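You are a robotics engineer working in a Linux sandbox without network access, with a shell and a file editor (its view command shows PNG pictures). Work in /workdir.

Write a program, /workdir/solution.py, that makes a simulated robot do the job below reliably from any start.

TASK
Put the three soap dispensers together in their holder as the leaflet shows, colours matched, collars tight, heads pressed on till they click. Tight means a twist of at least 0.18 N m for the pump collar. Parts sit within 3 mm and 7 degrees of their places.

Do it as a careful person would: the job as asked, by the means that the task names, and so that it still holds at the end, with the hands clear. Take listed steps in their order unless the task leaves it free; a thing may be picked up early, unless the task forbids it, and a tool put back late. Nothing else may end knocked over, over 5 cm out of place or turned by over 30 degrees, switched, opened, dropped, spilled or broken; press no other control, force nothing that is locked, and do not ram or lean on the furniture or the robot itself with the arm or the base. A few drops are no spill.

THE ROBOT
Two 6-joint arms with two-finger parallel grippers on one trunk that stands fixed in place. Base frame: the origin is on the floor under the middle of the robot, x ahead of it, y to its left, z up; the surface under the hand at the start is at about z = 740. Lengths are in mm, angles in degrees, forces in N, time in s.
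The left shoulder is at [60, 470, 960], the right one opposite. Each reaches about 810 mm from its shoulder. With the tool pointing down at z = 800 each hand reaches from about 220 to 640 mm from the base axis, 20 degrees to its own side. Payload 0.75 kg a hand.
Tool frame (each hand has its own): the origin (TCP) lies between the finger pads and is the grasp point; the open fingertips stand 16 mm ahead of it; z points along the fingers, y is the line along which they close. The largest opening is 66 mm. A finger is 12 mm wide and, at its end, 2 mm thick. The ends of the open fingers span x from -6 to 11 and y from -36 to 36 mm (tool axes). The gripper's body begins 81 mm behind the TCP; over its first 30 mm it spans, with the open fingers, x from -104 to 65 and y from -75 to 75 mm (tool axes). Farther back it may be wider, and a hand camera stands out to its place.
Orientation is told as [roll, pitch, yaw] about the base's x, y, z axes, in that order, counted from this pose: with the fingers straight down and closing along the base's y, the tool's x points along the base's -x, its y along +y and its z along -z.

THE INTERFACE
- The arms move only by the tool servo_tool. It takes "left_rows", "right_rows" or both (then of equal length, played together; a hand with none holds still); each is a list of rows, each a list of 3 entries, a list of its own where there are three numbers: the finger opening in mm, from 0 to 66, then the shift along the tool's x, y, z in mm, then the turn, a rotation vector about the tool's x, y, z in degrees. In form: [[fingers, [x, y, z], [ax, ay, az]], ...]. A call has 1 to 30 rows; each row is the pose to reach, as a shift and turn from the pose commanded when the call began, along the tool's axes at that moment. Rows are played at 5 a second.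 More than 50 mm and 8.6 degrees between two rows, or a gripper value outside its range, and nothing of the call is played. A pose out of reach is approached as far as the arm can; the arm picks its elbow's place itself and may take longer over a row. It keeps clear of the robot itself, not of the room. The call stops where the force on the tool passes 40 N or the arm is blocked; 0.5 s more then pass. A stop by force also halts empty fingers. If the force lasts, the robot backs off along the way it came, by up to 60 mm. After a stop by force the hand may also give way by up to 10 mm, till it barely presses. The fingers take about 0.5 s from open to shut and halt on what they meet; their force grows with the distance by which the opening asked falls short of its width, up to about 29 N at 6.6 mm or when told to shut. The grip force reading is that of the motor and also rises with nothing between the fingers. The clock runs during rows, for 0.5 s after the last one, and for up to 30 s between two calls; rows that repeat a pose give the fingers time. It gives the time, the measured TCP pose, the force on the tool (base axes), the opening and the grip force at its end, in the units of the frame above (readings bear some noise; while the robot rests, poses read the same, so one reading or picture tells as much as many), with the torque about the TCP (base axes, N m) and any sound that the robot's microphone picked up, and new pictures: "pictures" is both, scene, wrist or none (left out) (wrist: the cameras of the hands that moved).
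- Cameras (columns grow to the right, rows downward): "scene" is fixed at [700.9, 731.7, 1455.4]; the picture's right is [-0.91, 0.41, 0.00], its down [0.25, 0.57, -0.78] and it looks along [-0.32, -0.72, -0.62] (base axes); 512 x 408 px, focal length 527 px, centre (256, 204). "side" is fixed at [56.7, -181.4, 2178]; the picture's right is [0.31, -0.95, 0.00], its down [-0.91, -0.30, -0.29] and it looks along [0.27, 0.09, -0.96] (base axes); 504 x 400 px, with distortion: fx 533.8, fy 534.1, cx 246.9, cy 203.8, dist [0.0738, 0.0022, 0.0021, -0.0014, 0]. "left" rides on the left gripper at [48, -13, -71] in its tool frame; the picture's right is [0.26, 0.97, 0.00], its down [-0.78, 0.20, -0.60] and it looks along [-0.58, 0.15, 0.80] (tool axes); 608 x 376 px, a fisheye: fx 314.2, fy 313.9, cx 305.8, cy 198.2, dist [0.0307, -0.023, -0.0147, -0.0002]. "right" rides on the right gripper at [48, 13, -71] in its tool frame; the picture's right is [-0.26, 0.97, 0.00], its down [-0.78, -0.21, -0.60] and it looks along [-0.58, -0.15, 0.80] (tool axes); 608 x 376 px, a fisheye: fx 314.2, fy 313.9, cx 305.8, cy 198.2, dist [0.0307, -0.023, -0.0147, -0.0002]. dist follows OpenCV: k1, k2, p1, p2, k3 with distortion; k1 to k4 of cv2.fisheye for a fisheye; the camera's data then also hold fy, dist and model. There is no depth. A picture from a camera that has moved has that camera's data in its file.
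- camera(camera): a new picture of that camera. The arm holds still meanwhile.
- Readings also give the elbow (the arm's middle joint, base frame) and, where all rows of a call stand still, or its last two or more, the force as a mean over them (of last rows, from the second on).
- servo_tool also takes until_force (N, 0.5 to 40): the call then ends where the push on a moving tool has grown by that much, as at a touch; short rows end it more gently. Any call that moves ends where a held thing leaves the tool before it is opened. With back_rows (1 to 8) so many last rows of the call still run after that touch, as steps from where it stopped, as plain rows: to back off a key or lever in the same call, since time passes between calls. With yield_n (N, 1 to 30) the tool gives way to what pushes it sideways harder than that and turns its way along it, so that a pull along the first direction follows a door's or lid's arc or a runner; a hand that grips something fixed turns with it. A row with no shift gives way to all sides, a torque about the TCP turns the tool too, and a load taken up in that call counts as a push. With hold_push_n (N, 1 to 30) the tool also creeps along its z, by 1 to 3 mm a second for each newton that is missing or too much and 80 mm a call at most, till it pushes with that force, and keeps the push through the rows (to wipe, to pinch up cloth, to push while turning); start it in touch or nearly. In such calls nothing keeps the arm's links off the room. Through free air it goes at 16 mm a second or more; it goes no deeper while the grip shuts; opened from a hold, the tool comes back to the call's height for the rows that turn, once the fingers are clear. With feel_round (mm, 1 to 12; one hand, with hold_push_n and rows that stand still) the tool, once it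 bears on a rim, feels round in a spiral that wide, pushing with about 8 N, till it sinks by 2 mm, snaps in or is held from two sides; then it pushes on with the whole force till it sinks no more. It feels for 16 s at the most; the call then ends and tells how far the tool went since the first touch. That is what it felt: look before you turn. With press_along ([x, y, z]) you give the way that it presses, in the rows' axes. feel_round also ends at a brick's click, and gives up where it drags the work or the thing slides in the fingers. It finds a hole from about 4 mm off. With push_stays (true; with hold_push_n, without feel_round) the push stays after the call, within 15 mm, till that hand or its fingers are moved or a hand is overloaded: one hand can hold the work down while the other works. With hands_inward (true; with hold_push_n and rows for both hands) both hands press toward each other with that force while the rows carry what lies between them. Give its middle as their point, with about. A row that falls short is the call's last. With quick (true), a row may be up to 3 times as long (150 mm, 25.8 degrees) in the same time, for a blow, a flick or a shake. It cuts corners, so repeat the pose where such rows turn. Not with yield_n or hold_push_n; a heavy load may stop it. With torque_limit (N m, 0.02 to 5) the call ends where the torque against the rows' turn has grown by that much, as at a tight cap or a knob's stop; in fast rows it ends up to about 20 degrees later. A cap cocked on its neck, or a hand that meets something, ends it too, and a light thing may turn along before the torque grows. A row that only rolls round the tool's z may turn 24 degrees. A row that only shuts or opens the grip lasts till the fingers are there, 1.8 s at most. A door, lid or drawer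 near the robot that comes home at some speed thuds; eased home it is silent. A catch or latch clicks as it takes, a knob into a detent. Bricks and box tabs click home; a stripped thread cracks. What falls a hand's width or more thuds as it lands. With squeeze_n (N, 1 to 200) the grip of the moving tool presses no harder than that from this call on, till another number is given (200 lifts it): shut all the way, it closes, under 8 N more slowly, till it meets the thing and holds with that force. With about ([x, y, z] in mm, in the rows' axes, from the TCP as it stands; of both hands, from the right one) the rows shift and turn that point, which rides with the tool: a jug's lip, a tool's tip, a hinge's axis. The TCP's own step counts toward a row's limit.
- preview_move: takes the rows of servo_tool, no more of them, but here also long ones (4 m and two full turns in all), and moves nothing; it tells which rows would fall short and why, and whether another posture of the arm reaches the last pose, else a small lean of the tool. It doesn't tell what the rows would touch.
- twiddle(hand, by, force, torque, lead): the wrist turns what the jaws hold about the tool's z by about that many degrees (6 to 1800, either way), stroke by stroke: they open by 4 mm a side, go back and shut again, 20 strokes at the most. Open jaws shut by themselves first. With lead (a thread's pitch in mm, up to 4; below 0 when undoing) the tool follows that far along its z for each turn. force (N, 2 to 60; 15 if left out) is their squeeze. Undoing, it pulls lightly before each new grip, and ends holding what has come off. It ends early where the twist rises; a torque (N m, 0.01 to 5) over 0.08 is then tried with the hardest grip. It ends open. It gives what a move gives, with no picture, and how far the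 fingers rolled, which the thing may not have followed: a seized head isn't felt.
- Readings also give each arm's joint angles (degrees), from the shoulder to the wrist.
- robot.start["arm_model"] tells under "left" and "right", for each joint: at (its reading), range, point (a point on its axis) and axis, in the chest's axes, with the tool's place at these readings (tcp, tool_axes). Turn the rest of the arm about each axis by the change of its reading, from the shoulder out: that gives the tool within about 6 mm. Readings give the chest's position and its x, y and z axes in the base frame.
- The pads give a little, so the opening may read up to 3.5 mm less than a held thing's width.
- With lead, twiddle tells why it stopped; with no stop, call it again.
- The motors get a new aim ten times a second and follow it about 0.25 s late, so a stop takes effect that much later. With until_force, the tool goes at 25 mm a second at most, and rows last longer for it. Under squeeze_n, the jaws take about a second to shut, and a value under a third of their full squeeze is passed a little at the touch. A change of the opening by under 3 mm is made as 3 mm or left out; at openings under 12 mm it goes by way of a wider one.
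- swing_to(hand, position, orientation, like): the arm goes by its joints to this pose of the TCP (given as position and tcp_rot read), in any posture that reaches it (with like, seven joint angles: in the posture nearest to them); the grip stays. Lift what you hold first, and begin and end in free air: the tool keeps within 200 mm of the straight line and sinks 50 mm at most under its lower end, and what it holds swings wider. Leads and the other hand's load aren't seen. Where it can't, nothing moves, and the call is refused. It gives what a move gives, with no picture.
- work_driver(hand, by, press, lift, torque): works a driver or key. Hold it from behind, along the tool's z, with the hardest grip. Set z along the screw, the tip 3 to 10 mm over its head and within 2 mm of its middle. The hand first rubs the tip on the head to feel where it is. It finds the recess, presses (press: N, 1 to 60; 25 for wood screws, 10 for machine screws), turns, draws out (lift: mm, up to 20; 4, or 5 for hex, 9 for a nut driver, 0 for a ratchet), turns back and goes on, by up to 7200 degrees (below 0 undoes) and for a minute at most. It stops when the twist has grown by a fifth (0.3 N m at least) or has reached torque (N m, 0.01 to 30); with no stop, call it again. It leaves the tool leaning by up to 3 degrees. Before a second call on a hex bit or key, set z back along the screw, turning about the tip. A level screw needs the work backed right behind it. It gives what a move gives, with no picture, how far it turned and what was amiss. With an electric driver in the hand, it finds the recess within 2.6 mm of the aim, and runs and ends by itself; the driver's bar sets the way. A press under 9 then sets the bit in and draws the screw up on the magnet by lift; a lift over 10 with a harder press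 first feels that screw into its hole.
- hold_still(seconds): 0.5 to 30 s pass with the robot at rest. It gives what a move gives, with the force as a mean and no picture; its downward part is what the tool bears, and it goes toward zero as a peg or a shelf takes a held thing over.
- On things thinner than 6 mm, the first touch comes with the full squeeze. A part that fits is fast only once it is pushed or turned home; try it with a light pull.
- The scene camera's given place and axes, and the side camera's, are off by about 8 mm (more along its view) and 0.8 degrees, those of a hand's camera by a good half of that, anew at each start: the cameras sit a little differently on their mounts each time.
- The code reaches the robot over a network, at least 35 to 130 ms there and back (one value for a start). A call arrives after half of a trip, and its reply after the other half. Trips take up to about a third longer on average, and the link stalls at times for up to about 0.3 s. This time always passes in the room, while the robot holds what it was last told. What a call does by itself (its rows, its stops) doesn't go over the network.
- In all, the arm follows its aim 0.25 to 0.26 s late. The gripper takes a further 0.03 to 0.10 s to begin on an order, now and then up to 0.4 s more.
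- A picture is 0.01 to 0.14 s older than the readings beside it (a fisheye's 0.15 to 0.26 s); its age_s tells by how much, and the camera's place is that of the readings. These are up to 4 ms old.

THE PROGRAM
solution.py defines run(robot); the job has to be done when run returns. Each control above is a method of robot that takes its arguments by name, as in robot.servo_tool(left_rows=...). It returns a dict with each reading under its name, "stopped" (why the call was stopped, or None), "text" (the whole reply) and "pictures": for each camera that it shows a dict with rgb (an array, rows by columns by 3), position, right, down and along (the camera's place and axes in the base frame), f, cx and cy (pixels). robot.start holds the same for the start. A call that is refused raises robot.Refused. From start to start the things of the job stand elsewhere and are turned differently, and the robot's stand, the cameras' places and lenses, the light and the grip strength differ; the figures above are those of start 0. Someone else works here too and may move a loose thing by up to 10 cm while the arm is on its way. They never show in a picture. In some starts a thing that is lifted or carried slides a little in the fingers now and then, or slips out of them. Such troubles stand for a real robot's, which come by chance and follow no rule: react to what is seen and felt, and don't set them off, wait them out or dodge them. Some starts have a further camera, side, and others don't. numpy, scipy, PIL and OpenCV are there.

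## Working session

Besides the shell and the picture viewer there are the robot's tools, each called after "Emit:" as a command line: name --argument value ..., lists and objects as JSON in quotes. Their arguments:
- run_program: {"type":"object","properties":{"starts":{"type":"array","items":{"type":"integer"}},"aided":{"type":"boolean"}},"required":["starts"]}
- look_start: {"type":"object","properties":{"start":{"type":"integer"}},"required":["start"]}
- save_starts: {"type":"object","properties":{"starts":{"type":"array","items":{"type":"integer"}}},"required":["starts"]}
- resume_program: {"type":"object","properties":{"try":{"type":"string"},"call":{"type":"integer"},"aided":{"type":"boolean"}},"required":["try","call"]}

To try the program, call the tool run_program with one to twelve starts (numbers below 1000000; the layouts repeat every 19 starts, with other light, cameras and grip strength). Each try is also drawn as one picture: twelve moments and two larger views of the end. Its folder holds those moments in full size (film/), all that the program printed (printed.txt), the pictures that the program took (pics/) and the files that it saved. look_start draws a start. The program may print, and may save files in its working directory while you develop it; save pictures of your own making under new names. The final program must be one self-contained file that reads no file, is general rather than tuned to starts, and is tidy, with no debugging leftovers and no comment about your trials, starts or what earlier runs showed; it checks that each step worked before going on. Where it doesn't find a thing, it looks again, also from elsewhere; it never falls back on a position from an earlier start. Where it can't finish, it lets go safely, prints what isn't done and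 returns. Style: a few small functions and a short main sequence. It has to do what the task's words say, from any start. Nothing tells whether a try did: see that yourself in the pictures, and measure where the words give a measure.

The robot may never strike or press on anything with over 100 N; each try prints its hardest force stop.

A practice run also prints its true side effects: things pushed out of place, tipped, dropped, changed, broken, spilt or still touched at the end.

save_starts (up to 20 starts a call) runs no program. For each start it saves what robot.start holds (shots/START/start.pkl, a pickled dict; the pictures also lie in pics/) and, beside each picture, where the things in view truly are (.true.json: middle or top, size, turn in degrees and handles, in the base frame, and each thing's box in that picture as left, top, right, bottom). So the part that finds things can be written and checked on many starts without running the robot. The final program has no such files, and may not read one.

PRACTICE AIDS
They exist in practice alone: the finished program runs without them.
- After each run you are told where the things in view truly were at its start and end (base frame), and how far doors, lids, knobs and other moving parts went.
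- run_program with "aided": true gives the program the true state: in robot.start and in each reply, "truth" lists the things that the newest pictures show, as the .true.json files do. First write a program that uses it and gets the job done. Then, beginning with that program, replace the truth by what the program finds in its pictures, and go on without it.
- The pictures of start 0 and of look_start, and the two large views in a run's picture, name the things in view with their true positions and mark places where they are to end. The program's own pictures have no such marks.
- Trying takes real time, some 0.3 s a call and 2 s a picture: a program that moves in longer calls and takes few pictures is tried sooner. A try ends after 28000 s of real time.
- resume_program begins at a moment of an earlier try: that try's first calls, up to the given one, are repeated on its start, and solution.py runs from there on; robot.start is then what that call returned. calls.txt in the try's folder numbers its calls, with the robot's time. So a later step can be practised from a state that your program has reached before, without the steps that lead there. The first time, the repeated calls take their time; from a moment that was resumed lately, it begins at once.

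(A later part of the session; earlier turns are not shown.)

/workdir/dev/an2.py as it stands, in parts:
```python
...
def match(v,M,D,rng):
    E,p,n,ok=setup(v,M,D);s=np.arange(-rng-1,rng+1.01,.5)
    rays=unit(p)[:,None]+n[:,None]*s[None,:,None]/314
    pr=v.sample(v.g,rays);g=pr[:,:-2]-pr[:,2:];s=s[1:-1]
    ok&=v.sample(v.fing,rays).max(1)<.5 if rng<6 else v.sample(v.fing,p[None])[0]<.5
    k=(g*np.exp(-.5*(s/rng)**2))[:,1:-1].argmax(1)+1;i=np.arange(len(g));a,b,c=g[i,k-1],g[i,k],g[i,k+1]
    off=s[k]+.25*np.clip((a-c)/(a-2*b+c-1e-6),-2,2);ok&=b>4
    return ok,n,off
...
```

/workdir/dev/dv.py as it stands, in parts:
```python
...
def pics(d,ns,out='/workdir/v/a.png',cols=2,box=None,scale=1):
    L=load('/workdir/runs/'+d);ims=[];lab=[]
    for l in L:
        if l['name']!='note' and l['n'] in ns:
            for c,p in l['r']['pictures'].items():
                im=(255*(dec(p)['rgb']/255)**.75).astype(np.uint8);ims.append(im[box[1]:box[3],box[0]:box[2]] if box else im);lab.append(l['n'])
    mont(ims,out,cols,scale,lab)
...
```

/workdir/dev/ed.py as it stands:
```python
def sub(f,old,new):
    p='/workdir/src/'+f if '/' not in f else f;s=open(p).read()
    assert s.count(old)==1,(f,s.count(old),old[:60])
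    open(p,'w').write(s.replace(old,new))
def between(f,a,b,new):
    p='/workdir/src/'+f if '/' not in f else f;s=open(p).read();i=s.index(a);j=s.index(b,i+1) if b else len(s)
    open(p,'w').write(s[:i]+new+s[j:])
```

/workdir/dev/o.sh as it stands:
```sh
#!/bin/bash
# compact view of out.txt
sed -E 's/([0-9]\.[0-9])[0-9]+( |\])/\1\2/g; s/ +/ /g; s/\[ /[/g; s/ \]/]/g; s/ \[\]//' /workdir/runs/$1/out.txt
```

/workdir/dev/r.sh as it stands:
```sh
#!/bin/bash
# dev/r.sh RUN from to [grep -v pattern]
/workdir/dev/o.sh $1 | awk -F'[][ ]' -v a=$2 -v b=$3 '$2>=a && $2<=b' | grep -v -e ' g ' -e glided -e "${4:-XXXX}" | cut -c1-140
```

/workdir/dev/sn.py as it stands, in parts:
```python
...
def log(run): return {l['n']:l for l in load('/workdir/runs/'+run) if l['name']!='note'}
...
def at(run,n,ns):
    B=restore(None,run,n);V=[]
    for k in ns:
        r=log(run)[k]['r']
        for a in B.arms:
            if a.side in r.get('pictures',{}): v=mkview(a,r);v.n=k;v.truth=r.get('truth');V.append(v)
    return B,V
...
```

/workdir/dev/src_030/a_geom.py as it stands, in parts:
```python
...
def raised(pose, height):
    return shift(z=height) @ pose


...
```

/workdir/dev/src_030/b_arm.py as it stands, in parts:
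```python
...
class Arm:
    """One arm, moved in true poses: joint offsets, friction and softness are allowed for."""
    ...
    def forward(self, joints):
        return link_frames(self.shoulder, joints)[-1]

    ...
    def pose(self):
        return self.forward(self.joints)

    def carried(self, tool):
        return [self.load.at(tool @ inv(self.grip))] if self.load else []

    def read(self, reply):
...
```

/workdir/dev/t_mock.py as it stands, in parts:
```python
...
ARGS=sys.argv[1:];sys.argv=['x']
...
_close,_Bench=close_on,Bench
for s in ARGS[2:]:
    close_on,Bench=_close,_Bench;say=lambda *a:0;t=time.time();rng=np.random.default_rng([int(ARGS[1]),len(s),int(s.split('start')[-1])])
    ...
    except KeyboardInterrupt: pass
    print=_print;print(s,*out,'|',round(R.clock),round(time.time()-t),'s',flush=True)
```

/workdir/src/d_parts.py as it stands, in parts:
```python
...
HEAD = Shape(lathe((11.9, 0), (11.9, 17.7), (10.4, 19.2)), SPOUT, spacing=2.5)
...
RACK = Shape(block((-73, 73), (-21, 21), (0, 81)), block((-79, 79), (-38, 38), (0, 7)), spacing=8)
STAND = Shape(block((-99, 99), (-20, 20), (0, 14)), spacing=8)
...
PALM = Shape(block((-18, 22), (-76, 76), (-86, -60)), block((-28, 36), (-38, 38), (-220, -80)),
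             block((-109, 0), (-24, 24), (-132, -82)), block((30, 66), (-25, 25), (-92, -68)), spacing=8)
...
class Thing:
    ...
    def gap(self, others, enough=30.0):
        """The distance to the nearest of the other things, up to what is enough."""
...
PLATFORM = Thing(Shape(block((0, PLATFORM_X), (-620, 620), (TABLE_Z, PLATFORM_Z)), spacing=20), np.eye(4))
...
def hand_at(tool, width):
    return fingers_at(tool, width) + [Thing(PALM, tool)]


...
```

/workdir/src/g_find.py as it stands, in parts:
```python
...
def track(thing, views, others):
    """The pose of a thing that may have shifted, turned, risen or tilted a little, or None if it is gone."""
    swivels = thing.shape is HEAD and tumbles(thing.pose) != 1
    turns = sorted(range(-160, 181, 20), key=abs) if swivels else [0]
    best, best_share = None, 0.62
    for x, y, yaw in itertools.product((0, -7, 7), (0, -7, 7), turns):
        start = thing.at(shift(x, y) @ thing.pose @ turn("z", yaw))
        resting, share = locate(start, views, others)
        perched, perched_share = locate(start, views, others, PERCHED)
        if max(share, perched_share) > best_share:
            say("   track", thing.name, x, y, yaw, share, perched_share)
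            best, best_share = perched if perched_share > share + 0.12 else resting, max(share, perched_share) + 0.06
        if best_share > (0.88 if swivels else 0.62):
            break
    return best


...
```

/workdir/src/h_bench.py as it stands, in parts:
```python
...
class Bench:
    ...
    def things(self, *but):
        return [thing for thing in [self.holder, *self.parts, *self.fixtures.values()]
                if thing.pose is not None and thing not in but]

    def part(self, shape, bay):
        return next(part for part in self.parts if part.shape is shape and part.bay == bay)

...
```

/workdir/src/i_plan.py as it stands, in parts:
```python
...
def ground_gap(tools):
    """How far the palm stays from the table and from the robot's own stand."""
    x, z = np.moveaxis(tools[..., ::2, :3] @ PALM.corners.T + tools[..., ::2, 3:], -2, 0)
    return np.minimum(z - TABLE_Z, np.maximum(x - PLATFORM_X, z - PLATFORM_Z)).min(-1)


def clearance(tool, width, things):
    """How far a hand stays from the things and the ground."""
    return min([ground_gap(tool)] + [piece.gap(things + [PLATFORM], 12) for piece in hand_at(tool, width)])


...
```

Emit:
run_program --starts '[110,19,33,52,71,23,31,103]' --aided true

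```text
start 110: the program ran to its end; ended at 1984 s after 1272 calls; force stops 0; side effects: none; picture: runs/034_start110/film.png
truly, at the start (base frame, mm): cream holder middle [433.0, 74.0, 757.0], turned 174.0 degrees; orange bottle middle [516.0, 388.0, 785.0], turned -10.0 degrees; pump insert middle [505.0, -181.0, 803.0], turned 73.0 degrees; orange name plate middle [385.0, 192.0, 761.0], turned -89.0 degrees; green bottle middle [573.0, 230.0, 785.0], turned 79.0 degrees; pump insert middle [492.0, -224.0, 803.0], turned 73.0 degrees; green name plate middle [383.0, 324.0, 761.0], turned -89.0 degrees; blue bottle middle [330.0, -41.0, 785.0], turned 14.0 degrees; pump insert middle [478.0, -267.0, 803.0], turned 73.0 degrees; blue name plate middle [384.0, 258.0, 761.0], turned -89.0 degrees; pump collar middle [621.0, 51.0, 748.0], turned 3.0 degrees; orange pump head middle [375.0, -210.0, 749.0], turned -136.0 degrees; pump collar middle [393.0, -112.0, 748.0], turned -119.0 degrees; green pump head middle [411.0, -31.0, 749.0], turned -112.0 degrees; pump collar middle [616.0, -68.0, 748.0], turned -62.0 degrees; blue pump head middle [626.0, -293.0, 749.0], turned -46.0 degrees
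truly, at the end (base frame, mm): cream holder middle [366.0, -39.0, 757.0], turned -78.0 degrees; orange bottle middle [363.0, 42.0, 795.0], turned -77.0 degrees; pump insert middle [363.0, 42.0, 821.0], turned 98.0 degrees; orange name plate middle [312.0, 31.0, 767.0], turned -78.0 degrees; green bottle middle [379.0, -36.0, 795.0], turned 13.0 degrees; pump insert middle [397.0, -114.0, 821.0], turned 86.0 degrees; green name plate middle [329.0, -48.0, 767.0], turned 102.0 degrees; blue bottle middle [397.0, -113.0, 795.0], turned 103.0 degrees; pump insert middle [379.0, -37.0, 821.0], turned 96.0 degrees; blue name plate middle [347.0, -125.0, 767.0], turned -78.0 degrees; pump collar middle [379.0, -36.0, 837.0], turned 11.0 degrees; orange pump head middle [353.0, 39.0, 871.0], turned -78.0 degrees; pump collar middle [363.0, 42.0, 837.0], turned -114.0 degrees; green pump head middle [369.0, -39.0, 872.0], turned -77.0 degrees; pump collar middle [397.0, -113.0, 837.0], turned -55.0 degrees; blue pump head middle [386.0, -116.0, 872.0], turned -78.0 degrees
Trouble: the bottle (green) is not where it should be.
Trouble: meddled.
Not done: nothing

start 19: the program ran to its end; ended at 1884 s after 1192 calls; force stops 0; side effects: none; picture: runs/034_start19/film.png
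truly, at the start (base frame, mm): cream holder middle [421.0, -77.0, 757.0], turned -88.0 degrees; orange bottle middle [386.0, 387.0, 785.0], turned -75.0 degrees; pump insert middle [461.0, -263.0, 803.0], turned 88.0 degrees; orange name plate middle [356.0, 175.0, 761.0], turned -75.0 degrees; green bottle middle [435.0, 238.0, 785.0], turned -67.0 degrees; pump insert middle [460.0, -308.0, 803.0], turned 88.0 degrees; green name plate middle [321.0, 303.0, 761.0], turned -75.0 degrees; blue bottle middle [565.0, -64.0, 785.0], turned 1.0 degrees; pump insert middle [458.0, -353.0, 803.0], turned 88.0 degrees; blue name plate middle [339.0, 239.0, 761.0], turned -75.0 degrees; pump collar middle [311.0, -64.0, 748.0], turned -111.0 degrees; orange pump head middle [298.0, -193.0, 749.0], turned 143.0 degrees; pump collar middle [658.0, -378.0, 748.0], turned 178.0 degrees; green pump head middle [307.0, 66.0, 749.0], turned 112.0 degrees; pump collar middle [595.0, -268.0, 748.0], turned -99.0 degrees; blue pump head middle [309.0, -311.0, 749.0], turned -146.0 degrees
truly, at the end (base frame, mm): cream holder middle [370.0, -36.0, 757.0], turned -81.0 degrees; orange bottle middle [371.0, 45.0, 795.0], turned -170.0 degrees; pump insert middle [371.0, 45.0, 821.0], turned 124.0 degrees; orange name plate middle [320.0, 37.0, 767.0], turned -81.0 degrees; green bottle middle [384.0, -34.0, 795.0], turned -81.0 degrees; pump insert middle [397.0, -113.0, 821.0], turned 127.0 degrees; green name plate middle [333.0, -43.0, 767.0], turned 99.0 degrees; blue bottle middle [397.0, -113.0, 795.0], turned 9.0 degrees; pump insert middle [384.0, -34.0, 821.0], turned 134.0 degrees; blue name plate middle [345.0, -121.0, 767.0], turned 100.0 degrees; pump collar middle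 [371.0, 45.0, 837.0], turned -147.0 degrees; orange pump head middle [360.0, 43.0, 871.0], turned -80.0 degrees; pump collar middle [397.0, -113.0, 837.0], turned -159.0 degrees; green pump head middle [373.0, -36.0, 871.0], turned -81.0 degrees; pump collar middle [384.0, -34.0, 837.0], turned -69.0 degrees; blue pump head middle [386.0, -115.0, 872.0], turned -81.0 degrees
Trouble: meddled.
Not done: nothing

start 33: the program ran to its end; ended at 2029 s after 1263 calls; force stops 0; side effects: none; picture: runs/034_start33/film.png
truly, at the start (base frame, mm): cream holder middle [482.0, 21.0, 757.0], turned -85.0 degrees; orange bottle middle [614.0, 79.0, 785.0], turned -146.0 degrees; pump insert middle [479.0, -163.0, 803.0], turned 100.0 degrees; orange name plate middle [471.0, 262.0, 761.0], turned -98.0 degrees; green bottle middle [703.0, 361.0, 785.0], turned 110.0 degrees; pump insert middle [487.0, -208.0, 803.0], turned 100.0 degrees; green name plate middle [489.0, 392.0, 761.0], turned -98.0 degrees; blue bottle middle [617.0, -9.0, 785.0], turned -4.0 degrees; pump insert middle [494.0, -252.0, 803.0], turned 100.0 degrees; blue name plate middle [480.0, 327.0, 761.0], turned -98.0 degrees; pump collar middle [589.0, -276.0, 748.0], turned 46.0 degrees; orange pump head middle [312.0, -363.0, 749.0], turned 4.0 degrees; pump collar middle [384.0, -170.0, 748.0], turned 119.0 degrees; green pump head middle [593.0, -106.0, 749.0], turned -126.0 degrees; pump collar middle [613.0, -344.0, 748.0], turned -63.0 degrees; blue pump head middle [339.0, -25.0, 749.0], turned -124.0 degrees
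truly, at the end (base frame, mm): cream holder middle [361.0, -42.0, 757.0], turned -91.0 degrees; orange bottle middle [377.0, 37.0, 795.0], turned 179.0 degrees; pump insert middle [375.0, -43.0, 821.0], turned 133.0 degrees; orange name plate middle [324.0, 39.0, 767.0], turned 89.0 degrees; green bottle middle [375.0, -43.0, 795.0], turned 90.0 degrees; green name plate middle [323.0, -41.0, 767.0], turned -90.0 degrees; blue bottle middle [374.0, -123.0, 795.0], turned 0.0 degrees; pump insert middle [374.0, -123.0, 821.0], turned 111.0 degrees; blue name plate middle [322.0, -121.0, 767.0], turned 89.0 degrees; pump collar middle [375.0, -43.0, 837.0], turned 72.0 degrees; orange pump head middle [366.0, 37.0, 871.0], turned -90.0 degrees; pump collar middle [377.0, 37.0, 837.0], turned 89.0 degrees; green pump head middle [364.0, -43.0, 871.0], turned -90.0 degrees; pump collar middle [374.0, -123.0, 837.0], turned -38.0 degrees; blue pump head middle [363.0, -123.0, 872.0], turned -90.0 degrees; sign stand middle [470.0, 329.0, 746.0], turned -97.0 degrees
Trouble: meddled.
Not done: nothing

start 52: the program ran to its end; ended at 2025 s after 1256 calls; force stops 0; side effects: none; picture: runs/034_start52/film.png
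truly, at the start (base frame, mm): cream holder middle [482.0, 20.0, 757.0], turned -85.0 degrees; orange bottle middle [614.0, 79.0, 785.0], turned -146.0 degrees; pump insert middle [479.0, -163.0, 803.0], turned 100.0 degrees; orange name plate middle [471.0, 261.0, 761.0], turned -98.0 degrees; green bottle middle [703.0, 360.0, 785.0], turned 110.0 degrees; pump insert middle [486.0, -208.0, 803.0], turned 100.0 degrees; green name plate middle [489.0, 392.0, 761.0], turned -98.0 degrees; blue bottle middle [617.0, -9.0, 785.0], turned -4.0 degrees; pump insert middle [494.0, -252.0, 803.0], turned 100.0 degrees; blue name plate middle [480.0, 327.0, 761.0], turned -98.0 degrees; pump collar middle [588.0, -276.0, 748.0], turned 46.0 degrees; orange pump head middle [311.0, -363.0, 749.0], turned 4.0 degrees; pump collar middle [384.0, -170.0, 748.0], turned 119.0 degrees; green pump head middle [593.0, -107.0, 749.0], turned -126.0 degrees; pump collar middle [613.0, -344.0, 748.0], turned -63.0 degrees; blue pump head middle [339.0, -26.0, 749.0], turned -124.0 degrees
truly, at the end (base frame, mm): cream holder middle [370.0, -36.0, 757.0], turned -89.0 degrees; orange bottle middle [381.0, 44.0, 795.0], turned -179.0 degrees; pump insert middle [382.0, 44.0, 821.0], turned 129.0 degrees; orange name plate middle [330.0, 43.0, 767.0], turned 92.0 degrees; green bottle middle [384.0, -35.0, 795.0], turned 91.0 degrees; pump insert middle [384.0, -36.0, 821.0], turned 132.0 degrees; green name plate middle [331.0, -37.0, 767.0], turned -88.0 degrees; blue bottle middle [386.0, -117.0, 795.0], turned 1.0 degrees; pump insert middle [386.0, -117.0, 821.0], turned 119.0 degrees; blue name plate middle [334.0, -116.0, 767.0], turned 91.0 degrees; pump collar middle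 [384.0, -35.0, 837.0], turned 132.0 degrees; orange pump head middle [371.0, 44.0, 871.0], turned -88.0 degrees; pump collar middle [381.0, 44.0, 837.0], turned 97.0 degrees; green pump head middle [373.0, -36.0, 871.0], turned -88.0 degrees; pump collar middle [386.0, -117.0, 837.0], turned -39.0 degrees; blue pump head middle [375.0, -117.0, 872.0], turned -88.0 degrees
Trouble: the right arm stopped: stopped in row 11 (right hand): the held thing left the tool; the commanded pose is now the measured one.
Trouble: meddled.
Not done: nothing

start 71: the program ran to its end; ended at 2052 s after 1258 calls; force stops 0; side effects: none; picture: runs/034_start71/film.png
truly, at the start (base frame, mm): cream holder middle [482.0, 20.0, 757.0], turned -85.0 degrees; orange bottle middle [614.0, 79.0, 785.0], turned -146.0 degrees; pump insert middle [479.0, -163.0, 803.0], turned 100.0 degrees; orange name plate middle [471.0, 261.0, 761.0], turned -98.0 degrees; green bottle middle [703.0, 360.0, 785.0], turned 110.0 degrees; pump insert middle [486.0, -208.0, 803.0], turned 100.0 degrees; green name plate middle [489.0, 392.0, 761.0], turned -98.0 degrees; blue bottle middle [617.0, -9.0, 785.0], turned -4.0 degrees; pump insert middle [494.0, -252.0, 803.0], turned 100.0 degrees; blue name plate middle [480.0, 327.0, 761.0], turned -98.0 degrees; pump collar middle [588.0, -276.0, 748.0], turned 46.0 degrees; orange pump head middle [311.0, -363.0, 749.0], turned 4.0 degrees; pump collar middle [384.0, -170.0, 748.0], turned 119.0 degrees; green pump head middle [593.0, -107.0, 749.0], turned -126.0 degrees; pump collar middle [613.0, -344.0, 748.0], turned -63.0 degrees; blue pump head middle [339.0, -26.0, 749.0], turned -124.0 degrees
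truly, at the end (base frame, mm): cream holder middle [375.0, -36.0, 757.0], turned -90.0 degrees; orange bottle middle [388.0, 45.0, 795.0], turned -180.0 degrees; pump insert middle [388.0, 45.0, 821.0], turned 139.0 degrees; orange name plate middle [337.0, 44.0, 767.0], turned 91.0 degrees; green bottle middle [390.0, -36.0, 795.0], turned 91.0 degrees; pump insert middle [390.0, -37.0, 821.0], turned 107.0 degrees; green name plate middle [337.0, -37.0, 767.0], turned -90.0 degrees; blue bottle middle [390.0, -116.0, 795.0], turned 0.0 degrees; pump insert middle [390.0, -116.0, 821.0], turned 116.0 degrees; blue name plate middle [338.0, -116.0, 767.0], turned -90.0 degrees; pump collar middle [390.0, -36.0, 837.0], turned 58.0 degrees; orange pump head middle [377.0, 45.0, 872.0], turned -90.0 degrees; pump collar middle [388.0, 45.0, 837.0], turned 96.0 degrees; green pump head middle [379.0, -37.0, 871.0], turned -90.0 degrees; pump collar middle [390.0, -116.0, 837.0], turned -35.0 degrees; blue pump head middle [379.0, -116.0, 872.0], turned -89.0 degrees
Trouble: meddled.
Not done: nothing

start 23: the program ran to its end; ended at 1993 s after 1282 calls; force stops 0; side effects: none; picture: runs/034_start23/film.png
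truly, at the start (base frame, mm): cream holder middle [472.0, 11.0, 757.0], turned -93.0 degrees; orange bottle middle [598.0, 33.0, 785.0], turned 133.0 degrees; pump insert middle [519.0, -185.0, 803.0], turned 67.0 degrees; orange name plate middle [384.0, 209.0, 761.0], turned -92.0 degrees; green bottle middle [545.0, 274.0, 785.0], turned 38.0 degrees; pump insert middle [501.0, -226.0, 803.0], turned 67.0 degrees; green name plate middle [389.0, 341.0, 761.0], turned -92.0 degrees; blue bottle middle [305.0, 309.0, 785.0], turned 154.0 degrees; pump insert middle [484.0, -268.0, 803.0], turned 67.0 degrees; blue name plate middle [386.0, 275.0, 761.0], turned -92.0 degrees; pump collar middle [383.0, -300.0, 748.0], turned -171.0 degrees; orange pump head middle [630.0, -234.0, 749.0], turned -111.0 degrees; pump collar middle [622.0, -60.0, 748.0], turned 61.0 degrees; green pump head middle [590.0, -410.0, 749.0], turned -24.0 degrees; pump collar middle [324.0, 14.0, 748.0], turned -155.0 degrees; blue pump head middle [375.0, -179.0, 749.0], turned 54.0 degrees
truly, at the end (base frame, mm): cream holder middle [377.0, -36.0, 757.0], turned -81.0 degrees; orange bottle middle [378.0, 46.0, 795.0], turned 99.0 degrees; pump insert middle [379.0, 46.0, 821.0], turned 98.0 degrees; orange name plate middle [327.0, 37.0, 767.0], turned -81.0 degrees; green bottle middle [390.0, -33.0, 795.0], turned 9.0 degrees; pump insert middle [389.0, -33.0, 821.0], turned 32.0 degrees; green name plate middle [339.0, -42.0, 767.0], turned 99.0 degrees; blue bottle middle [403.0, -112.0, 795.0], turned 9.0 degrees; pump insert middle [403.0, -113.0, 821.0], turned 96.0 degrees; blue name plate middle [352.0, -120.0, 767.0], turned -81.0 degrees; pump collar middle [378.0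, 46.0, 837.0], turned -154.0 degrees; orange pump head middle [368.0, 44.0, 872.0], turned -81.0 degrees; pump collar middle [403.0, -112.0, 837.0], turned 69.0 degrees; green pump head middle [379.0, -35.0, 872.0], turned -81.0 degrees; pump collar middle [390.0, -33.0, 837.0], turned -132.0 degrees; blue pump head middle [393.0, -115.0, 871.0], turned -81.0 degrees
Trouble: meddled.
Trouble: the pump head (orange) is not where it should be.
Not done: nothing

start 31: the program ran to its end; ended at 1976 s after 1275 calls; force stops 0; side effects: none; picture: runs/034_start31/film.png
truly, at the start (base frame, mm): cream holder middle [489.0, 23.0, 757.0], turned -88.0 degrees; orange bottle middle [532.0, 261.0, 785.0], turned 53.0 degrees; pump insert middle [498.0, -198.0, 803.0], turned 100.0 degrees; orange name plate middle [326.0, 223.0, 761.0], turned -91.0 degrees; green bottle middle [636.0, 433.0, 785.0], turned 145.0 degrees; pump insert middle [506.0, -243.0, 803.0], turned 100.0 degrees; green name plate middle [327.0, 355.0, 761.0], turned -91.0 degrees; blue bottle middle [340.0, 106.0, 785.0], turned 47.0 degrees; pump insert middle [514.0, -287.0, 803.0], turned 100.0 degrees; blue name plate middle [327.0, 289.0, 761.0], turned -91.0 degrees; pump collar middle [407.0, -191.0, 748.0], turned -26.0 degrees; orange pump head middle [416.0, -367.0, 749.0], turned 179.0 degrees; pump collar middle [415.0, -274.0, 748.0], turned 163.0 degrees; green pump head middle [610.0, -76.0, 749.0], turned -34.0 degrees; pump collar middle [523.0, -437.0, 748.0], turned -33.0 degrees; blue pump head middle [744.0, -273.0, 749.0], turned 177.0 degrees
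truly, at the end (base frame, mm): cream holder middle [375.0, -41.0, 757.0], turned -81.0 degrees; orange bottle middle [376.0, 40.0, 795.0], turned 9.0 degrees; pump insert middle [376.0, 40.0, 821.0], turned 122.0 degrees; orange name plate middle [325.0, 32.0, 767.0], turned 100.0 degrees; green bottle middle [388.0, -40.0, 795.0], turned 98.0 degrees; pump insert middle [400.0, -118.0, 821.0], turned 115.0 degrees; green name plate middle [337.0, -48.0, 767.0], turned 99.0 degrees; blue bottle middle [400.0, -118.0, 795.0], turned -81.0 degrees; pump insert middle [388.0, -39.0, 821.0], turned 129.0 degrees; blue name plate middle [349.0, -125.0, 767.0], turned -81.0 degrees; pump collar middle [376.0, 40.0, 837.0], turned -28.0 degrees; orange pump head middle [366.0, 39.0, 871.0], turned -81.0 degrees; pump collar middle [400.0, -118.0, 837.0], turned 156.0 degrees; green pump head middle [377.0, -40.0, 871.0], turned -83.0 degrees; pump collar middle [388.0, -40.0, 837.0], turned 15.0 degrees; blue pump head middle [390.0, -120.0, 872.0], turned -82.0 degrees
Trouble: meddled.
Not done: nothing

start 103: the program ran to its end; ended at 2160 s after 1261 calls; force stops 0; side effects: none; picture: runs/034_start103/film.png
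truly, at the start (base frame, mm): cream holder middle [415.0, -134.0, 757.0], turned -105.0 degrees; orange bottle middle [579.0, -143.0, 785.0], turned 111.0 degrees; pump insert middle [460.0, -321.0, 803.0], turned 87.0 degrees; orange name plate middle [269.0, -19.0, 761.0], turned -97.0 degrees; green bottle middle [525.0, 88.0, 785.0], turned -89.0 degrees; pump insert middle [458.0, -366.0, 803.0], turned 87.0 degrees; green name plate middle [285.0, 112.0, 761.0], turned -97.0 degrees; blue bottle middle [481.0, 325.0, 785.0], turned 134.0 degrees; pump insert middle [456.0, -411.0, 803.0], turned 87.0 degrees; blue name plate middle [277.0, 46.0, 761.0], turned -97.0 degrees; pump collar middle [452.0, -476.0, 748.0], turned -90.0 degrees; orange pump head middle [307.0, -411.0, 749.0], turned -80.0 degrees; pump collar middle [291.0, -229.0, 748.0], turned 26.0 degrees; green pump head middle [573.0, -296.0, 749.0], turned 27.0 degrees; pump collar middle [664.0, -384.0, 748.0], turned 5.0 degrees; blue pump head middle [361.0, -472.0, 749.0], turned 135.0 degrees
truly, at the end (base frame, mm): cream holder middle [379.0, -44.0, 757.0], turned -91.0 degrees; orange bottle middle [395.0, 36.0, 795.0], turned 179.0 degrees; pump insert middle [395.0, 36.0, 821.0], turned 114.0 degrees; orange name plate middle [342.0, 36.0, 767.0], turned 89.0 degrees; green bottle middle [393.0, -45.0, 795.0], turned 178.0 degrees; pump insert middle [393.0, -44.0, 821.0], turned 136.0 degrees; green name plate middle [341.0, -43.0, 767.0], turned 88.0 degrees; blue bottle middle [391.0, -125.0, 795.0], turned 179.0 degrees; pump insert middle [391.0, -125.0, 821.0], turned 117.0 degrees; blue name plate middle [340.0, -123.0, 767.0], turned 89.0 degrees; pump collar middle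 [393.0, -45.0, 837.0], turned -126.0 degrees; orange pump head middle [384.0, 36.0, 871.0], turned -94.0 degrees; pump collar middle [395.0, 36.0, 837.0], turned 22.0 degrees; green pump head middle [382.0, -44.0, 872.0], turned -90.0 degrees; pump collar middle [391.0, -125.0, 837.0], turned 32.0 degrees; blue pump head middle [378.0, -123.0, 867.0], turned -95.0 degrees
Trouble: meddled.
Trouble: the pump head (blue) is not where it should be.
Trouble: the pump head (blue) is not where it should be.
Not done: nothing
```

```bash
cd /workdir && cat > dev/hd.py <<'E'
import glob,re,sys,numpy as np
num=lambda s:[float(x) for x in re.findall(r'-?\d+\.?\d*(?:e-?\d+)?',s)]
for f in sorted(glob.glob(f'/workdir/runs/{sys.argv[1]}_*/out.txt')):
    cur='';out=[]
    for l in open(f):
        m=re.match(r'\[(\d+) \d+\] +(\w+) ?(.*)',l)
        if not m: continue
        n,k,r=m.groups()
        if k=='INSTALL': cur=r
        if 'head' not in cur: continue
        if k=='grasp': lean=num(r)[0]
        if k=='down': out.append(f'| {cur[11]} L{lean:.0f} d{num(r)[2]:.0f}')
        if k=='press' and ('True' in r or r.startswith('48')): out.append(f'p{r[:2]}'+'!'*('True' not in r))
        if k=='TROUBLE': out.append('TR')
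    print(f.split('/')[3][4:],*out)
E
python dev/hd.py 034; dev/o.sh 034_start103 | sed -n '/INSTALL pump head (blue)/,/INSTALL name/p' | grep -v -e ' g ' -e glided -e 'track name' | cut -c1-110 | head -62; dev/o.sh 034_start52 | grep -v -e ' g ' -e glided| grep -B5 'left the tool' | cut -c1-100
```

```text
start103 | o L30 d10 p28 | g L20 d8 p32 | b L30 d6 p28 TR TR
start110 | o L10 d10 p28 | g L20 d9 p28 | b L30 d8 p32
start19 | o L10 d7 p32 | g L20 d7 p24 | b L30 d7 p28
start23 TR | g L20 d7 p32 | b L30 d7 p32 | o L0 d5 p28
start31 | o L10 d6 p24 | g L30 d6 p32 | b L30 d6 p28
start33 | o L10 d8 p24 | g L30 d7 p32 | b L40 d9 p28
start52 | o L20 d6 p32 | g L30 d7 p32 | b L40 d8 p28
start71 | o L20 d7 p28 | g L30 d6 p32 | b L40 d8 p28
[911 1482] INSTALL pump head (blue)
[914 1492] track pump head (blue) 0 0 0 0.9 0.99
[914 1492] recheck pump head (blue) [0.1 -0.7 -0. 0.1 -0. -0.4]
[921 1502] grasp right 30.0 [-0.2 0.6 -0.1 0.1 -0.1 0.1] 22.8
[927 1516] grip [-0. 0.6 0.6 0. -0.3 -0.6] 0.75
[927 1516] track collar (blue) 0 0 0 0.8 0.87
[927 1516] recheck collar (blue) [-0.1 0. 0.2 -0. -0. 0.6]
[939 1530] rim [0.2 -0.1 9.9]
[948 1539] down [1.2 1.6 5.7] [-0.7 -1.5 11.3]
[949 1540] press 12 [-1. -0.7 -1.1] [-2.2 -0.6 11.3] False 22.8
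[950 1542] press 16 [-1.1 -0.7 -1.3] [-0.8 -0.7 12.] False 22.8
[951 1543] press 20 [-1.2 -0.4 -1.5] [0.7 0.7 16.8] False 22.8
[952 1544] press 24 [-1.4 -0.6 -1.9] [-0.7 0.1 19.] False 22.8
[953 1546] press 28 [-1.8 -1.5 -6.4] [2.9 2.6 16.9] True 22.8
[957 1552] TRUE blue pump head [80. 3.4 131.] [862.0, 881.0] 0.0 1
[957 1552] track pump head (blue) 0 0 0 0.9 0.96
[957 1552] recheck pump head (blue) [-0.1 -0.1 0. 0. -0. -0.1]
[959 1556] track pump head (blue) 0 0 0 0.9 0.94
[959 1556] recheck pump head (blue) [0.4 -0. -0.1 0. 0. -0.]
[959 1556] skew -0.0 -0.04
[959 1556] INSTALL name plate (orange)
[1165 1897] INSTALL pump head (blue)
[1167 1901] TROUBLE the pump head (blue) is not where it should be 
[1207 2002] track holder 0 0 0 0.8 0.83
[1207 2002] MISSING
[1207 2002] INSTALL pump head (blue)
[1209 2008] TROUBLE the pump head (blue) is not where it should be 
[1250 2113] track holder 0 0 0 0.7 0.78
[1250 2113] MISSING
[1250 2113] INSTALL pump head (blue)
[1252 2119] track pump head (blue) -7 7 0 0.4 0.62
[1252 2119] recheck pump head (blue) [-3.6 -5.7 -6.7 4.4 -1. 2.7]
[1252 2119] skew 2.6 -6.73
[1252 2119] INSTALL pump head (orange)
[1255 2135] track pump head (orange) 0 0 0 0.8 0.87
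[1255 2135] recheck pump head (orange) [-1.7 -1.5 -0.5 0. -0. 0.2]
[1255 2135] skew -2.9 -0.53
[1255 2135] INSTALL pump head (green)
[1258 2147] track pump head (green) 0 0 0 0.9 0.92
[1258 2147] recheck pump head (green) [-1. -0.6 0.4 0. -0. -0.3]
[1258 2147] skew 0.7 0.43
[1258 2147] INSTALL pump head (blue)
[1260 2151] track pump head (blue) 0 -7 -20 0.5 0.62
[1260 2151] recheck pump head (blue) [2.2 1.9 -0.1 -0. -0. -1.1]
[1260 2151] skew 1.4 -0.14
[261 436] INSTALL bottle (blue)
[261 436] ASIDE bottle (blue) [480. 80. 740. 0. 0. 105.]
[266 452] track bottle (blue) 0 0 0 0.9 1.0
[266 452] recheck bottle (blue) [0.5 -0.9 -1.1 0. -0. 0.4]
[276 463] grasp right 40.2 [-1.5 0.1 0.9 -0.4 -0.2 0.5] 25.0
[278 468] TROUBLE the right arm stopped: stopped in row 11 (right hand): the held thing left the too
```

```bash
cd /workdir && cat > /tmp/a.py <<'E'
exec(open('/workdir/dev/sn.py').read())
run='034_start103';L=log(run);last=None
for n in L:
    r=L[n]['r']
    if n>950 and r.get('pictures'):
        t=[(t['centre'],t['tilt'],t['yaw']) for t in r.get('truth') or [] if t['name']=='blue pump head'];h=[(t['centre'][:2],t['yaw']) for t in r.get('truth') or [] if 'holder' in t['name']]
        if t and t!=last and n<1170: print(n,t,h);last=t
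print([(n,L[n]['r']['heard']) for n in L if n>950 and L[n]['r'].get('heard')],[n for n in L if 950<n<1170 and L[n]['r'].get('pictures')])
E
python /tmp/a.py; dev/r.sh 034_start103 960 1166 track | cut -c1-100
```

```text
957 [([381.0, -124.0, 871.0], 1, -91.0)] [([379.0, -44.0], -91.0)]
1003 [([380.0, -124.0, 871.0], 1, -93.0)] [([379.0, -44.0], -91.0)]
1105 [([378.0, -123.0, 867.0], 46, -95.0)] [([379.0, -44.0], -91.0)]
1135 [([378.0, -123.0, 867.0], 45, -95.0)] [([379.0, -44.0], -91.0)]
1159 [([378.0, -123.0, 867.0], 44, -95.0)] [([379.0, -44.0], -91.0)]
[(953, 'snap')] [957, 959, 962, 972, 989, 991, 1003, 1005, 1028, 1033, 1045, 1047, 1068, 1073, 1086, 1105, 1107, 1120, 1122, 1135, 1137, 1159, 1162, 1165, 1167, 1169]
[962 1566] recheck name plate (orange) [-1. 0.4 2.7 -2.2 2.8 0.3]
[969 1575] grasp right 7.7 [0.6 0.3 0.6 -0. 0.3 -0.3] 43.2
[972 1584] grip [-0.6 0.2 2.4 1.9 -2.5 -0.3] 1.0
[985 1599] set [0.8 0.2 0.1] 0
[989 1604] recheck name plate (orange) [0.6 0.1 0.2 -0. -0. -0.3]
[991 1610] recheck name plate (orange) [-0.5 -0.1 0.3 -0. 0. 0.]
[999 1620] grasp right 29.9 [-1.2 0.4 0.2 -0.2 0. -0.3] 42.7
[1005 1633] grip [-1. 0.4 0.4 -0.6 -0.1 -0.2] 0.82
[1005 1633] recheck holder [-3. -2.4 0.6 -0.1 0.1 0.1]
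[1015 1645] rim [-0.1 0.1 12.3]
[1024 1654] down [-0.1 0.9 0.4] [-4. -6.2 8.9]
[1028 1660] TRUE orange name plate [-79.3 -38.4 27.] [750.0, 784.0] -180.0 0
[1028 1660] recheck name plate (orange) [0.3 0.8 0.4 -0. -0. -0.9]
[1028 1660] INSTALL name plate (green)
[1033 1681] recheck name plate (green) [-12.3 0.5 -0.6 0. -0. -1.6]
[1041 1691] grasp left 25.0 [-0.1 -0.3 0.3 0.2 0.3 0.3] 42.7
[1047 1708] grip [-0.7 3.9 2. -1.3 0.1 -0.9] 0.66
[1047 1708] recheck holder [1.7 -0.7 -3.4 0.2 0.1 -0.2]
[1056 1720] rim [0.6 -0. 13.7]
[1064 1728] down [1.2 0.3 0.1] [-3. 10.1 9.5]
[1068 1733] TRUE green name plate [-0.3 -38. 27.] [750.0, 784.0] 179.0 0
[1068 1733] recheck name plate (green) [-0.5 0.9 0. -0. 0. -0.4]
[1068 1733] INSTALL name plate (blue)
[1068 1733] ASIDE name plate (blue) [280. -120. 740. 0. 0. 0.]
[1073 1756] recheck name plate (blue) [-6.8 6.1 0.3 -0. 0. 1.2]
[1083 1768] grasp right 5.0 [0.2 0.2 1.3 -0. 0.1 -0.3] 43.0
[1086 1777] grip [-0.3 0.2 -1.1 0.2 0. 0.3] 1.0
[1101 1793] set [-0.3 0.6 -0.5] 0
[1105 1799] recheck name plate (blue) [-0.2 0.1 0.5 -0.1 -0. 0.5]
[1107 1804] recheck name plate (blue) [-0.7 -0.1 0.1 -0.1 0. -0.1]
[1116 1815] grasp right 24.8 [-1. -0. 0.1 0.1 0. -0.2] 43.0
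[1122 1828] grip [-0.3 0.5 -0.1 -0.6 0.5 0.] 0.83
[1122 1828] recheck holder [-1.7 0.9 3. -0.1 0.2 0.3]
[1131 1839] rim [0.2 0.5 12.8]
[1133 1841] down [0. 0.7 11.2] [-3.9 -3.2 12.8]
[1137 1847] grip [0. -0. 0. 0.1 -0.3 0.1] 0.83
[1137 1847] recheck holder [0.3 0.1 0.1 -0.1 0.1 -0.]
[1146 1858] rim [-0.2 -0.1 12.2]
[1155 1867] down [-0.5 1. 0.2] [-5.1 -4.7 12.4]
[1159 1873] TRUE blue name plate [79.7 -37.6 27.] [750.0, 784.0] -180.0 0
[1159 1873] recheck name plate (blue) [-0.7 0.8 0.3 -0. -0. -0.3]
[1159 1873] INSTALL pump head (orange)
[1162 1885] recheck pump head (orange) [1.9 1.5 -3.7 -0.2 -1.3 -1.1]
[1162 1885] skew -3.1 -3.31
[1162 1885] INSTALL pump head (green)
[1165 1897] recheck pump head (green) [1.6 1.9 0.1 0. -0. 0.2]
[1165 1897] skew 1.0 0.16
[1165 1897] INSTALL pump head (blue)
```

```bash
cd /workdir && cat > /tmp/a.py <<'E'
exec(open('/workdir/dev/sn.py').read())
run='034_start103';L=log(run);B,_=at(run,1068,[]);arm=B.arms[0];h=B.part(HEAD,'blue')
for n in range(1084,1108):
    arm.read(L[n]['r']);g=Thing(PALM,arm.pose).gap([h],40)
    if g<12 or n>1100: print(n,arm.pose[:3,3].round(),round(g,1),arm.force)
pics(run,[1086,1105,1122,1167],cols=2,scale=.9)
E
python /tmp/a.py
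```

```text
1085 [ 281. -116.  819.] 2.0 [-0.5  0.8  2.6]
1086 [ 281. -116.  819.] 2.0 [0.3 1.5 3.1]
1087 [ 281. -115.  799.] -7.4 [-1.4  0.9  5.3]
1088 [ 281. -115.  795.] -7.2 [-1.9  0.8  6.7]
1089 [ 281. -115.  792.] -7.2 [-3.4  0.3 10. ]
1090 [ 280. -116.  789.] -5.5 [-5.5  0.2 12.9]
1091 [ 280. -115.  787.] -3.8 [-6.9 -1.8 15.5]
1092 [ 281. -116.  784.] -1.4 [-6.2 -2.9 17.4]
1093 [ 281. -116.  781.] 1.4 [-5.1 -1.1 16.4]
1094 [ 281. -115.  780.] 2.1 [-5.  -0.6 17.5]
1095 [ 281. -116.  779.] 3.9 [-5.1 -1.7 18.1]
1096 [ 281. -116.  777.] 5.8 [-3.6  0.9 15.9]
1097 [ 280. -117.  774.] 8.2 [-1.5  0.  17.7]
1098 [ 280. -117.  774.] 8.4 [-2.9 -0.5 18. ]
1099 [ 280. -117.  774.] 8.6 [-2.7 -2.1 18.7]
1100 [ 280. -117.  774.] 8.7 [-4.7 -2.4 22.3]
1101 [ 280. -117.  774.] 8.7 [-6.5 -3.4 24.4]
1102 [ 280. -116.  774.] 8.6 [-2.5  0.7  3.9]
1103 [ 280. -116.  774.] 8.7 [-0.6  1.5  1. ]
1104 [ 282. -114.  818.] 2.4 [ 0.7  0.9 -3.4]
1105 [ 282. -114.  818.] 2.4 [-0.1  0.  -4. ]
1106 [ 279. -143.  816.] 17.4 [-0.3 -0.5  2.5]
1107 [ 279. -143.  816.] 17.4 [-2.4 -0.2  2.3]
```

View /workdir/v/a.png

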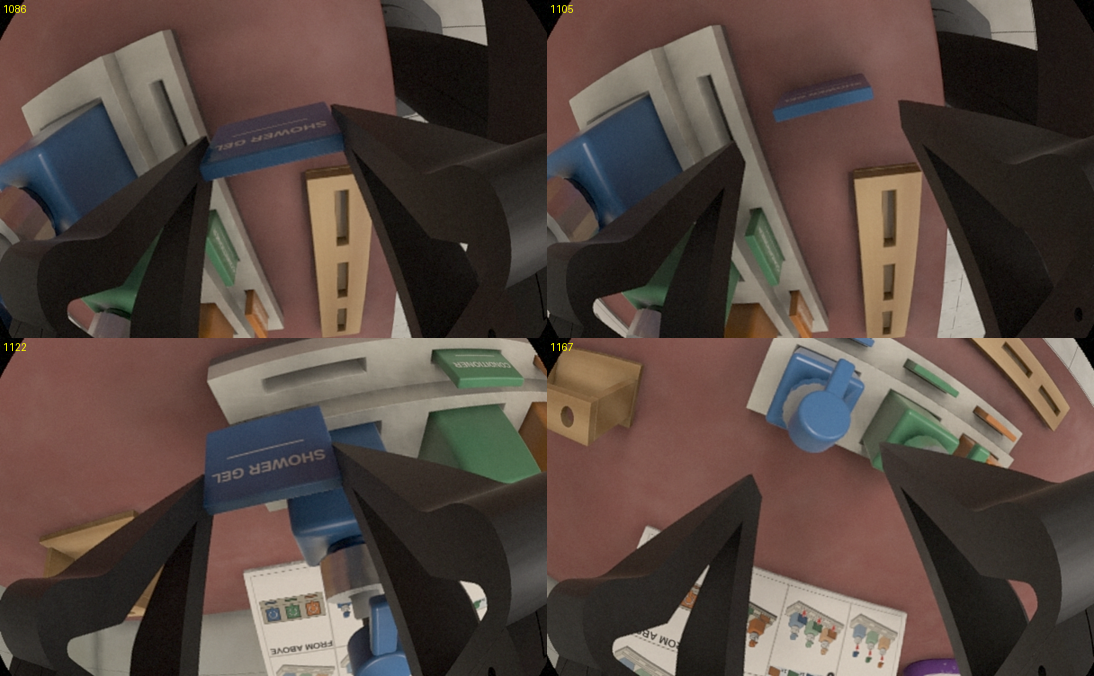

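```bash
cd /workdir && cat > /tmp/e.py <<'E'
exec(open('/workdir/dev/ed.py').read())
between('i_plan.py','def clearance','def holds_for','''def clearance(tool, width, things):
    """How far a hand stays from the ground, the things and the room under the spouts, which it cannot rise from."""
    shadows = [thing.at(raised(thing.pose, -drop)) for thing in things if thing.shape is HEAD for drop in (20, 45)]
    obstacles = things + shadows + [PLATFORM]
    return min([ground_gap(tool)] + [piece.gap(obstacles, 12) for piece in hand_at(tool, width)])


''')
E
python /tmp/e.py
cat > /tmp/a.py <<'E'
import glob,re,numpy as np
S=[]
for f in sorted(glob.glob('/workdir/runs/03[034]_*/out.txt')):
    L=[l for l in open(f)]
    for i,l in enumerate(L):
        if ' skew ' in l and 'track pump head' in L[i-2]: S.append((max(map(float,L[i-2].split()[-2:])),float(l.split()[-1]),f.split('/')[3]))
print(len(S),sorted(S)[:12]);print(sorted(s[1] for s in S)[:8],sorted(s[1] for s in S)[-8:])
E
python /tmp/a.py; (python dev/t_mock.py 270 3 0 1 2 3 4 5 6 7 8 > /tmp/m1.txt 2>&1 &  python dev/t_mock.py 270 3 9 10 11 12 13 14 15 16 17 18 > /tmp/m2.txt 2>&1; wait); cat /tmp/m1.txt /tmp/m2.txt | cut -c1-200
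```

```text
125 [(0.62, -6.73, '034_start103'), (0.62, -0.14, '034_start103'), (0.82, -0.22, '034_start19'), (0.82, -0.15, '034_start71'), (0.82, 0.01, '033_start114'), (0.84, -0.42, '034_start19'), (0.84, 0.5, '034_start110'), (0.85, -0.59, '033_start114'), (0.85, -0.54, '030_start114'), (0.85, -0.33, '030_start103'), (0.85, -0.18, '034_start52'), (0.85, -0.07, '034_start23')]
[-6.73, -3.53, -3.31, -1.33, -1.24, -1.24, -1.1, -1.08] [0.38, 0.43, 0.5, 0.5, 0.69, 6.93, 7.28, 8.54]
0 S-89[370 -40 -80] co he he pl | 1236 48 s
1 S77[ 370 -260  80][-40 40] co bo bo pl pl pl | 1328 27 s
2 S-93[370 -40 -80] he he pl pl | 1214 66 s
3 S-171[370 -40 -90][40 0] co he he pl pl | 1283 30 s
4 S-95[370 -40 -80][ 0 40] co he co he pl pl | 1322 22 s
5 S-2[ 415 -160  0] co he bo pl pl pl | 1273 15 s
6 S-119[ 370 -120 -100] bo pl | 1126 9 s
7 S-79[ 370 -120 -80] bo he pl pl | 1178 11 s
8 S-105[ 385 -140 -90] bo pl pl pl | 1172 13 s
9 S-89[370 -40 -80] co he he he pl pl pl | 1331 29 s
10 S-91[370 -40 -80] bo co he pl | 1227 21 s
11 S-113[ 370 -20 -110][-40  0] he he he | 1202 44 s
12 S-88[370 -40 -90] bo co he he he pl pl | 1344 25 s
13 S98[370 -40 -90][120 -40] bo co he pl | 1292 23 s
14 S-83[355 -40 -90][ 0 40] co he bo he he he pl pl | 1368 25 s
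15 S174[370 -40 -90][40 0] bo co he he he pl | 1304 50 s
16 S-16[ 400 -140  0] pl pl pl | 1181 12 s
17 S-54[370 -40 -80] bo he pl | 1187 20 s
18 S121[ 415 -160 -160][40 0] he he bo bo he | 1258 12 s
```

```bash
cd /workdir && cat > /tmp/e.py <<'E'
exec(open('/workdir/dev/ed.py').read())
sub('g_find.py','''    best, best_share = None, 0.62
''','''    best, (best_share, enough) = None, (0.68, 0.88) if swivels else (0.62, 0.62)
''')
sub('g_find.py','if best_share > (0.88 if swivels else 0.62):','if best_share > enough:')
s=open('/workdir/dev/t_mock.py').read()
s=s.replace("for s in ARGS[2:]:",'''_play=Arm.play;_approach=approach;TARGET=[None]
def approach(b,t,*a): TARGET[0]=t;return _approach(b,t,*a)
def play(arm,aims):
    import inspect
    who=[f.function for f in inspect.stack(0)[1:6] if f.function not in('move','glide')][0]
    J=np.array([arm.aim,*aims]);J=np.concatenate([np.linspace(a,b,1+int(norm((arm.forward(a)-arm.forward(b))[:3,3])/10+abs(a-b).max()/4),endpoint=False) for a,b in zip(J,J[1:])])
    for q in J:
        T=arm.forward(q)
        for k,pc in enumerate(hand_at(T,arm.opening or arm.width)+arm.carried(T)):
            if k==3 and who not in('travel','sight_seat'): continue
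            for t in B.things(arm.load)+[PLATFORM,None]:
                if k<2 and t is not None and t in(TARGET[0],B.in_work) and who!='travel': continue
                g=pc.altitude if t is None else pc.gap([t],3)
                if g<1.5:
                    key=(who,'ffPL'[k],'table' if t is None else t.name or {RACK:'rack',STAND:'stand'}.get(t.shape,'fixed'),B.in_work and B.in_work.name);HITS[key]=min(g,HITS.get(key,9))
    _play(arm,aims)
Arm.play=play
for s in ARGS[2:]:
    HITS={}''').replace("print(s,*out,'|',","print(s,*[o for o in out if o[0] in '!N'],*[f'\\n  {g:.0f} '+' '.join(map(str,k)) for k,g in HITS.items()],'|',")
open('/workdir/dev/t_audit.py','w').write(s)
E
python /tmp/e.py; (timeout 560 python dev/t_audit.py 270 3 8 0 1 2 3 > /tmp/m1.txt 2>&1 &  timeout 560 python dev/t_audit.py 270 3 9 10 11 12 13 > /tmp/m2.txt 2>&1; wait); cat /tmp/m1.txt /tmp/m2.txt | cut -c1-200 | head -70
```

```text
8 
  1 pick_up f rack pump insert (orange) 
  -1 release f bottle (orange) pump insert (orange) 
  -1 release f bottle (green) pump insert (green) 
  0 release f bottle (blue) pump insert (blue) 
  1 close_on f table collar (orange) 
  -3 pick_up f table collar (orange) 
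  0 pick_up f rack collar (orange) 
  -1 tighten f bottle (orange) collar (orange) 
  1 tighten f pump insert (orange) collar (orange) 
  1 close_on f bottle (orange) collar (orange) 
  -1 pick_up f table collar (green) 
  -1 tighten f bottle (green) collar (green) 
  1 tighten f pump insert (green) collar (green) 
  -1 close_on f table collar (blue) 
  -2 pick_up f table collar (blue) 
  -1 tighten f bottle (blue) collar (blue) 
  1 tighten f pump insert (blue) collar (blue) 
  1 close_on f table pump head (orange) 
  -1 pick_up f table pump head (orange) 
  -1 close_on f table pump head (green) 
  -4 pick_up f table pump head (green) 
  1 pick_up f table pump head (blue) 
  1 put_in P pump head (orange) name plate (orange) 
  -3 release P pump head (orange) name plate (orange) 
  -2 release f holder name plate (orange) 
  1 put_in f holder name plate (green) 
  -1 release f holder name plate (green) 
  0 release f holder name plate (blue) | 1172 23 s
0 
  0 close_on f table collar (orange) 
  -4 pick_up f table collar (orange) 
  1 set_down f table collar (orange) 
  -3 release f table collar (orange) 
  1 close_on f table pump head (green) 
  -3 pick_up f table pump head (green) 
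  -0 set_down f table pump head (green) 
  -1 release f table pump head (green) 
  -2 release f bottle (orange) pump insert (orange) 
  1 pick_up f rack pump insert (green) 
  1 pick_up f rack pump insert (blue) 
  -1 release f bottle (blue) pump insert (blue) 
  -1 tighten f bottle (orange) collar (orange) 
  1 tighten f pump insert (orange) collar (orange) 
  1 close_on f bottle (orange) collar (orange) 
  1 close_on f table collar (green) 
  -2 pick_up f table collar (green) 
  -0 tighten f bottle (green) collar (green) 
  0 close_on f bottle (green) collar (green) 
  -2 close_on f table collar (blue) 
  -6 pick_up f table collar (blue) 
  -1 tighten f bottle (blue) collar (blue) 
  1 tighten f pump insert (blue) collar (blue) 
  1 close_on f bottle (blue) collar (blue) 
  -4 pick_up f table pump head (orange) 
  0 set_down P bottle (green) pump head (orange) 
  -2 set_down f table pump head (orange) 
  -3 release f table pump head (orange) 
  1 release P bottle (green) pump head (orange) 
  1 close_on f table pump head (orange) 
  1 pick_up f table pump head (blue) 
  1 put_in f holder name plate (orange) 
  1 put_in P pump head (orange) name plate (orange) 
  1 release f holder name plate (orange) 
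  -1 release P pump head (orange) name plate (orange) 
  -0 put_in f holder name plate (green) 
  -1 put_in P pump head (green) name plate (green) 
  -0 release f holder name plate (green) 
  -2 release P pump head (green) name plate (green) 
  1 release f holder name plate (blue) | 1236 53 s
```

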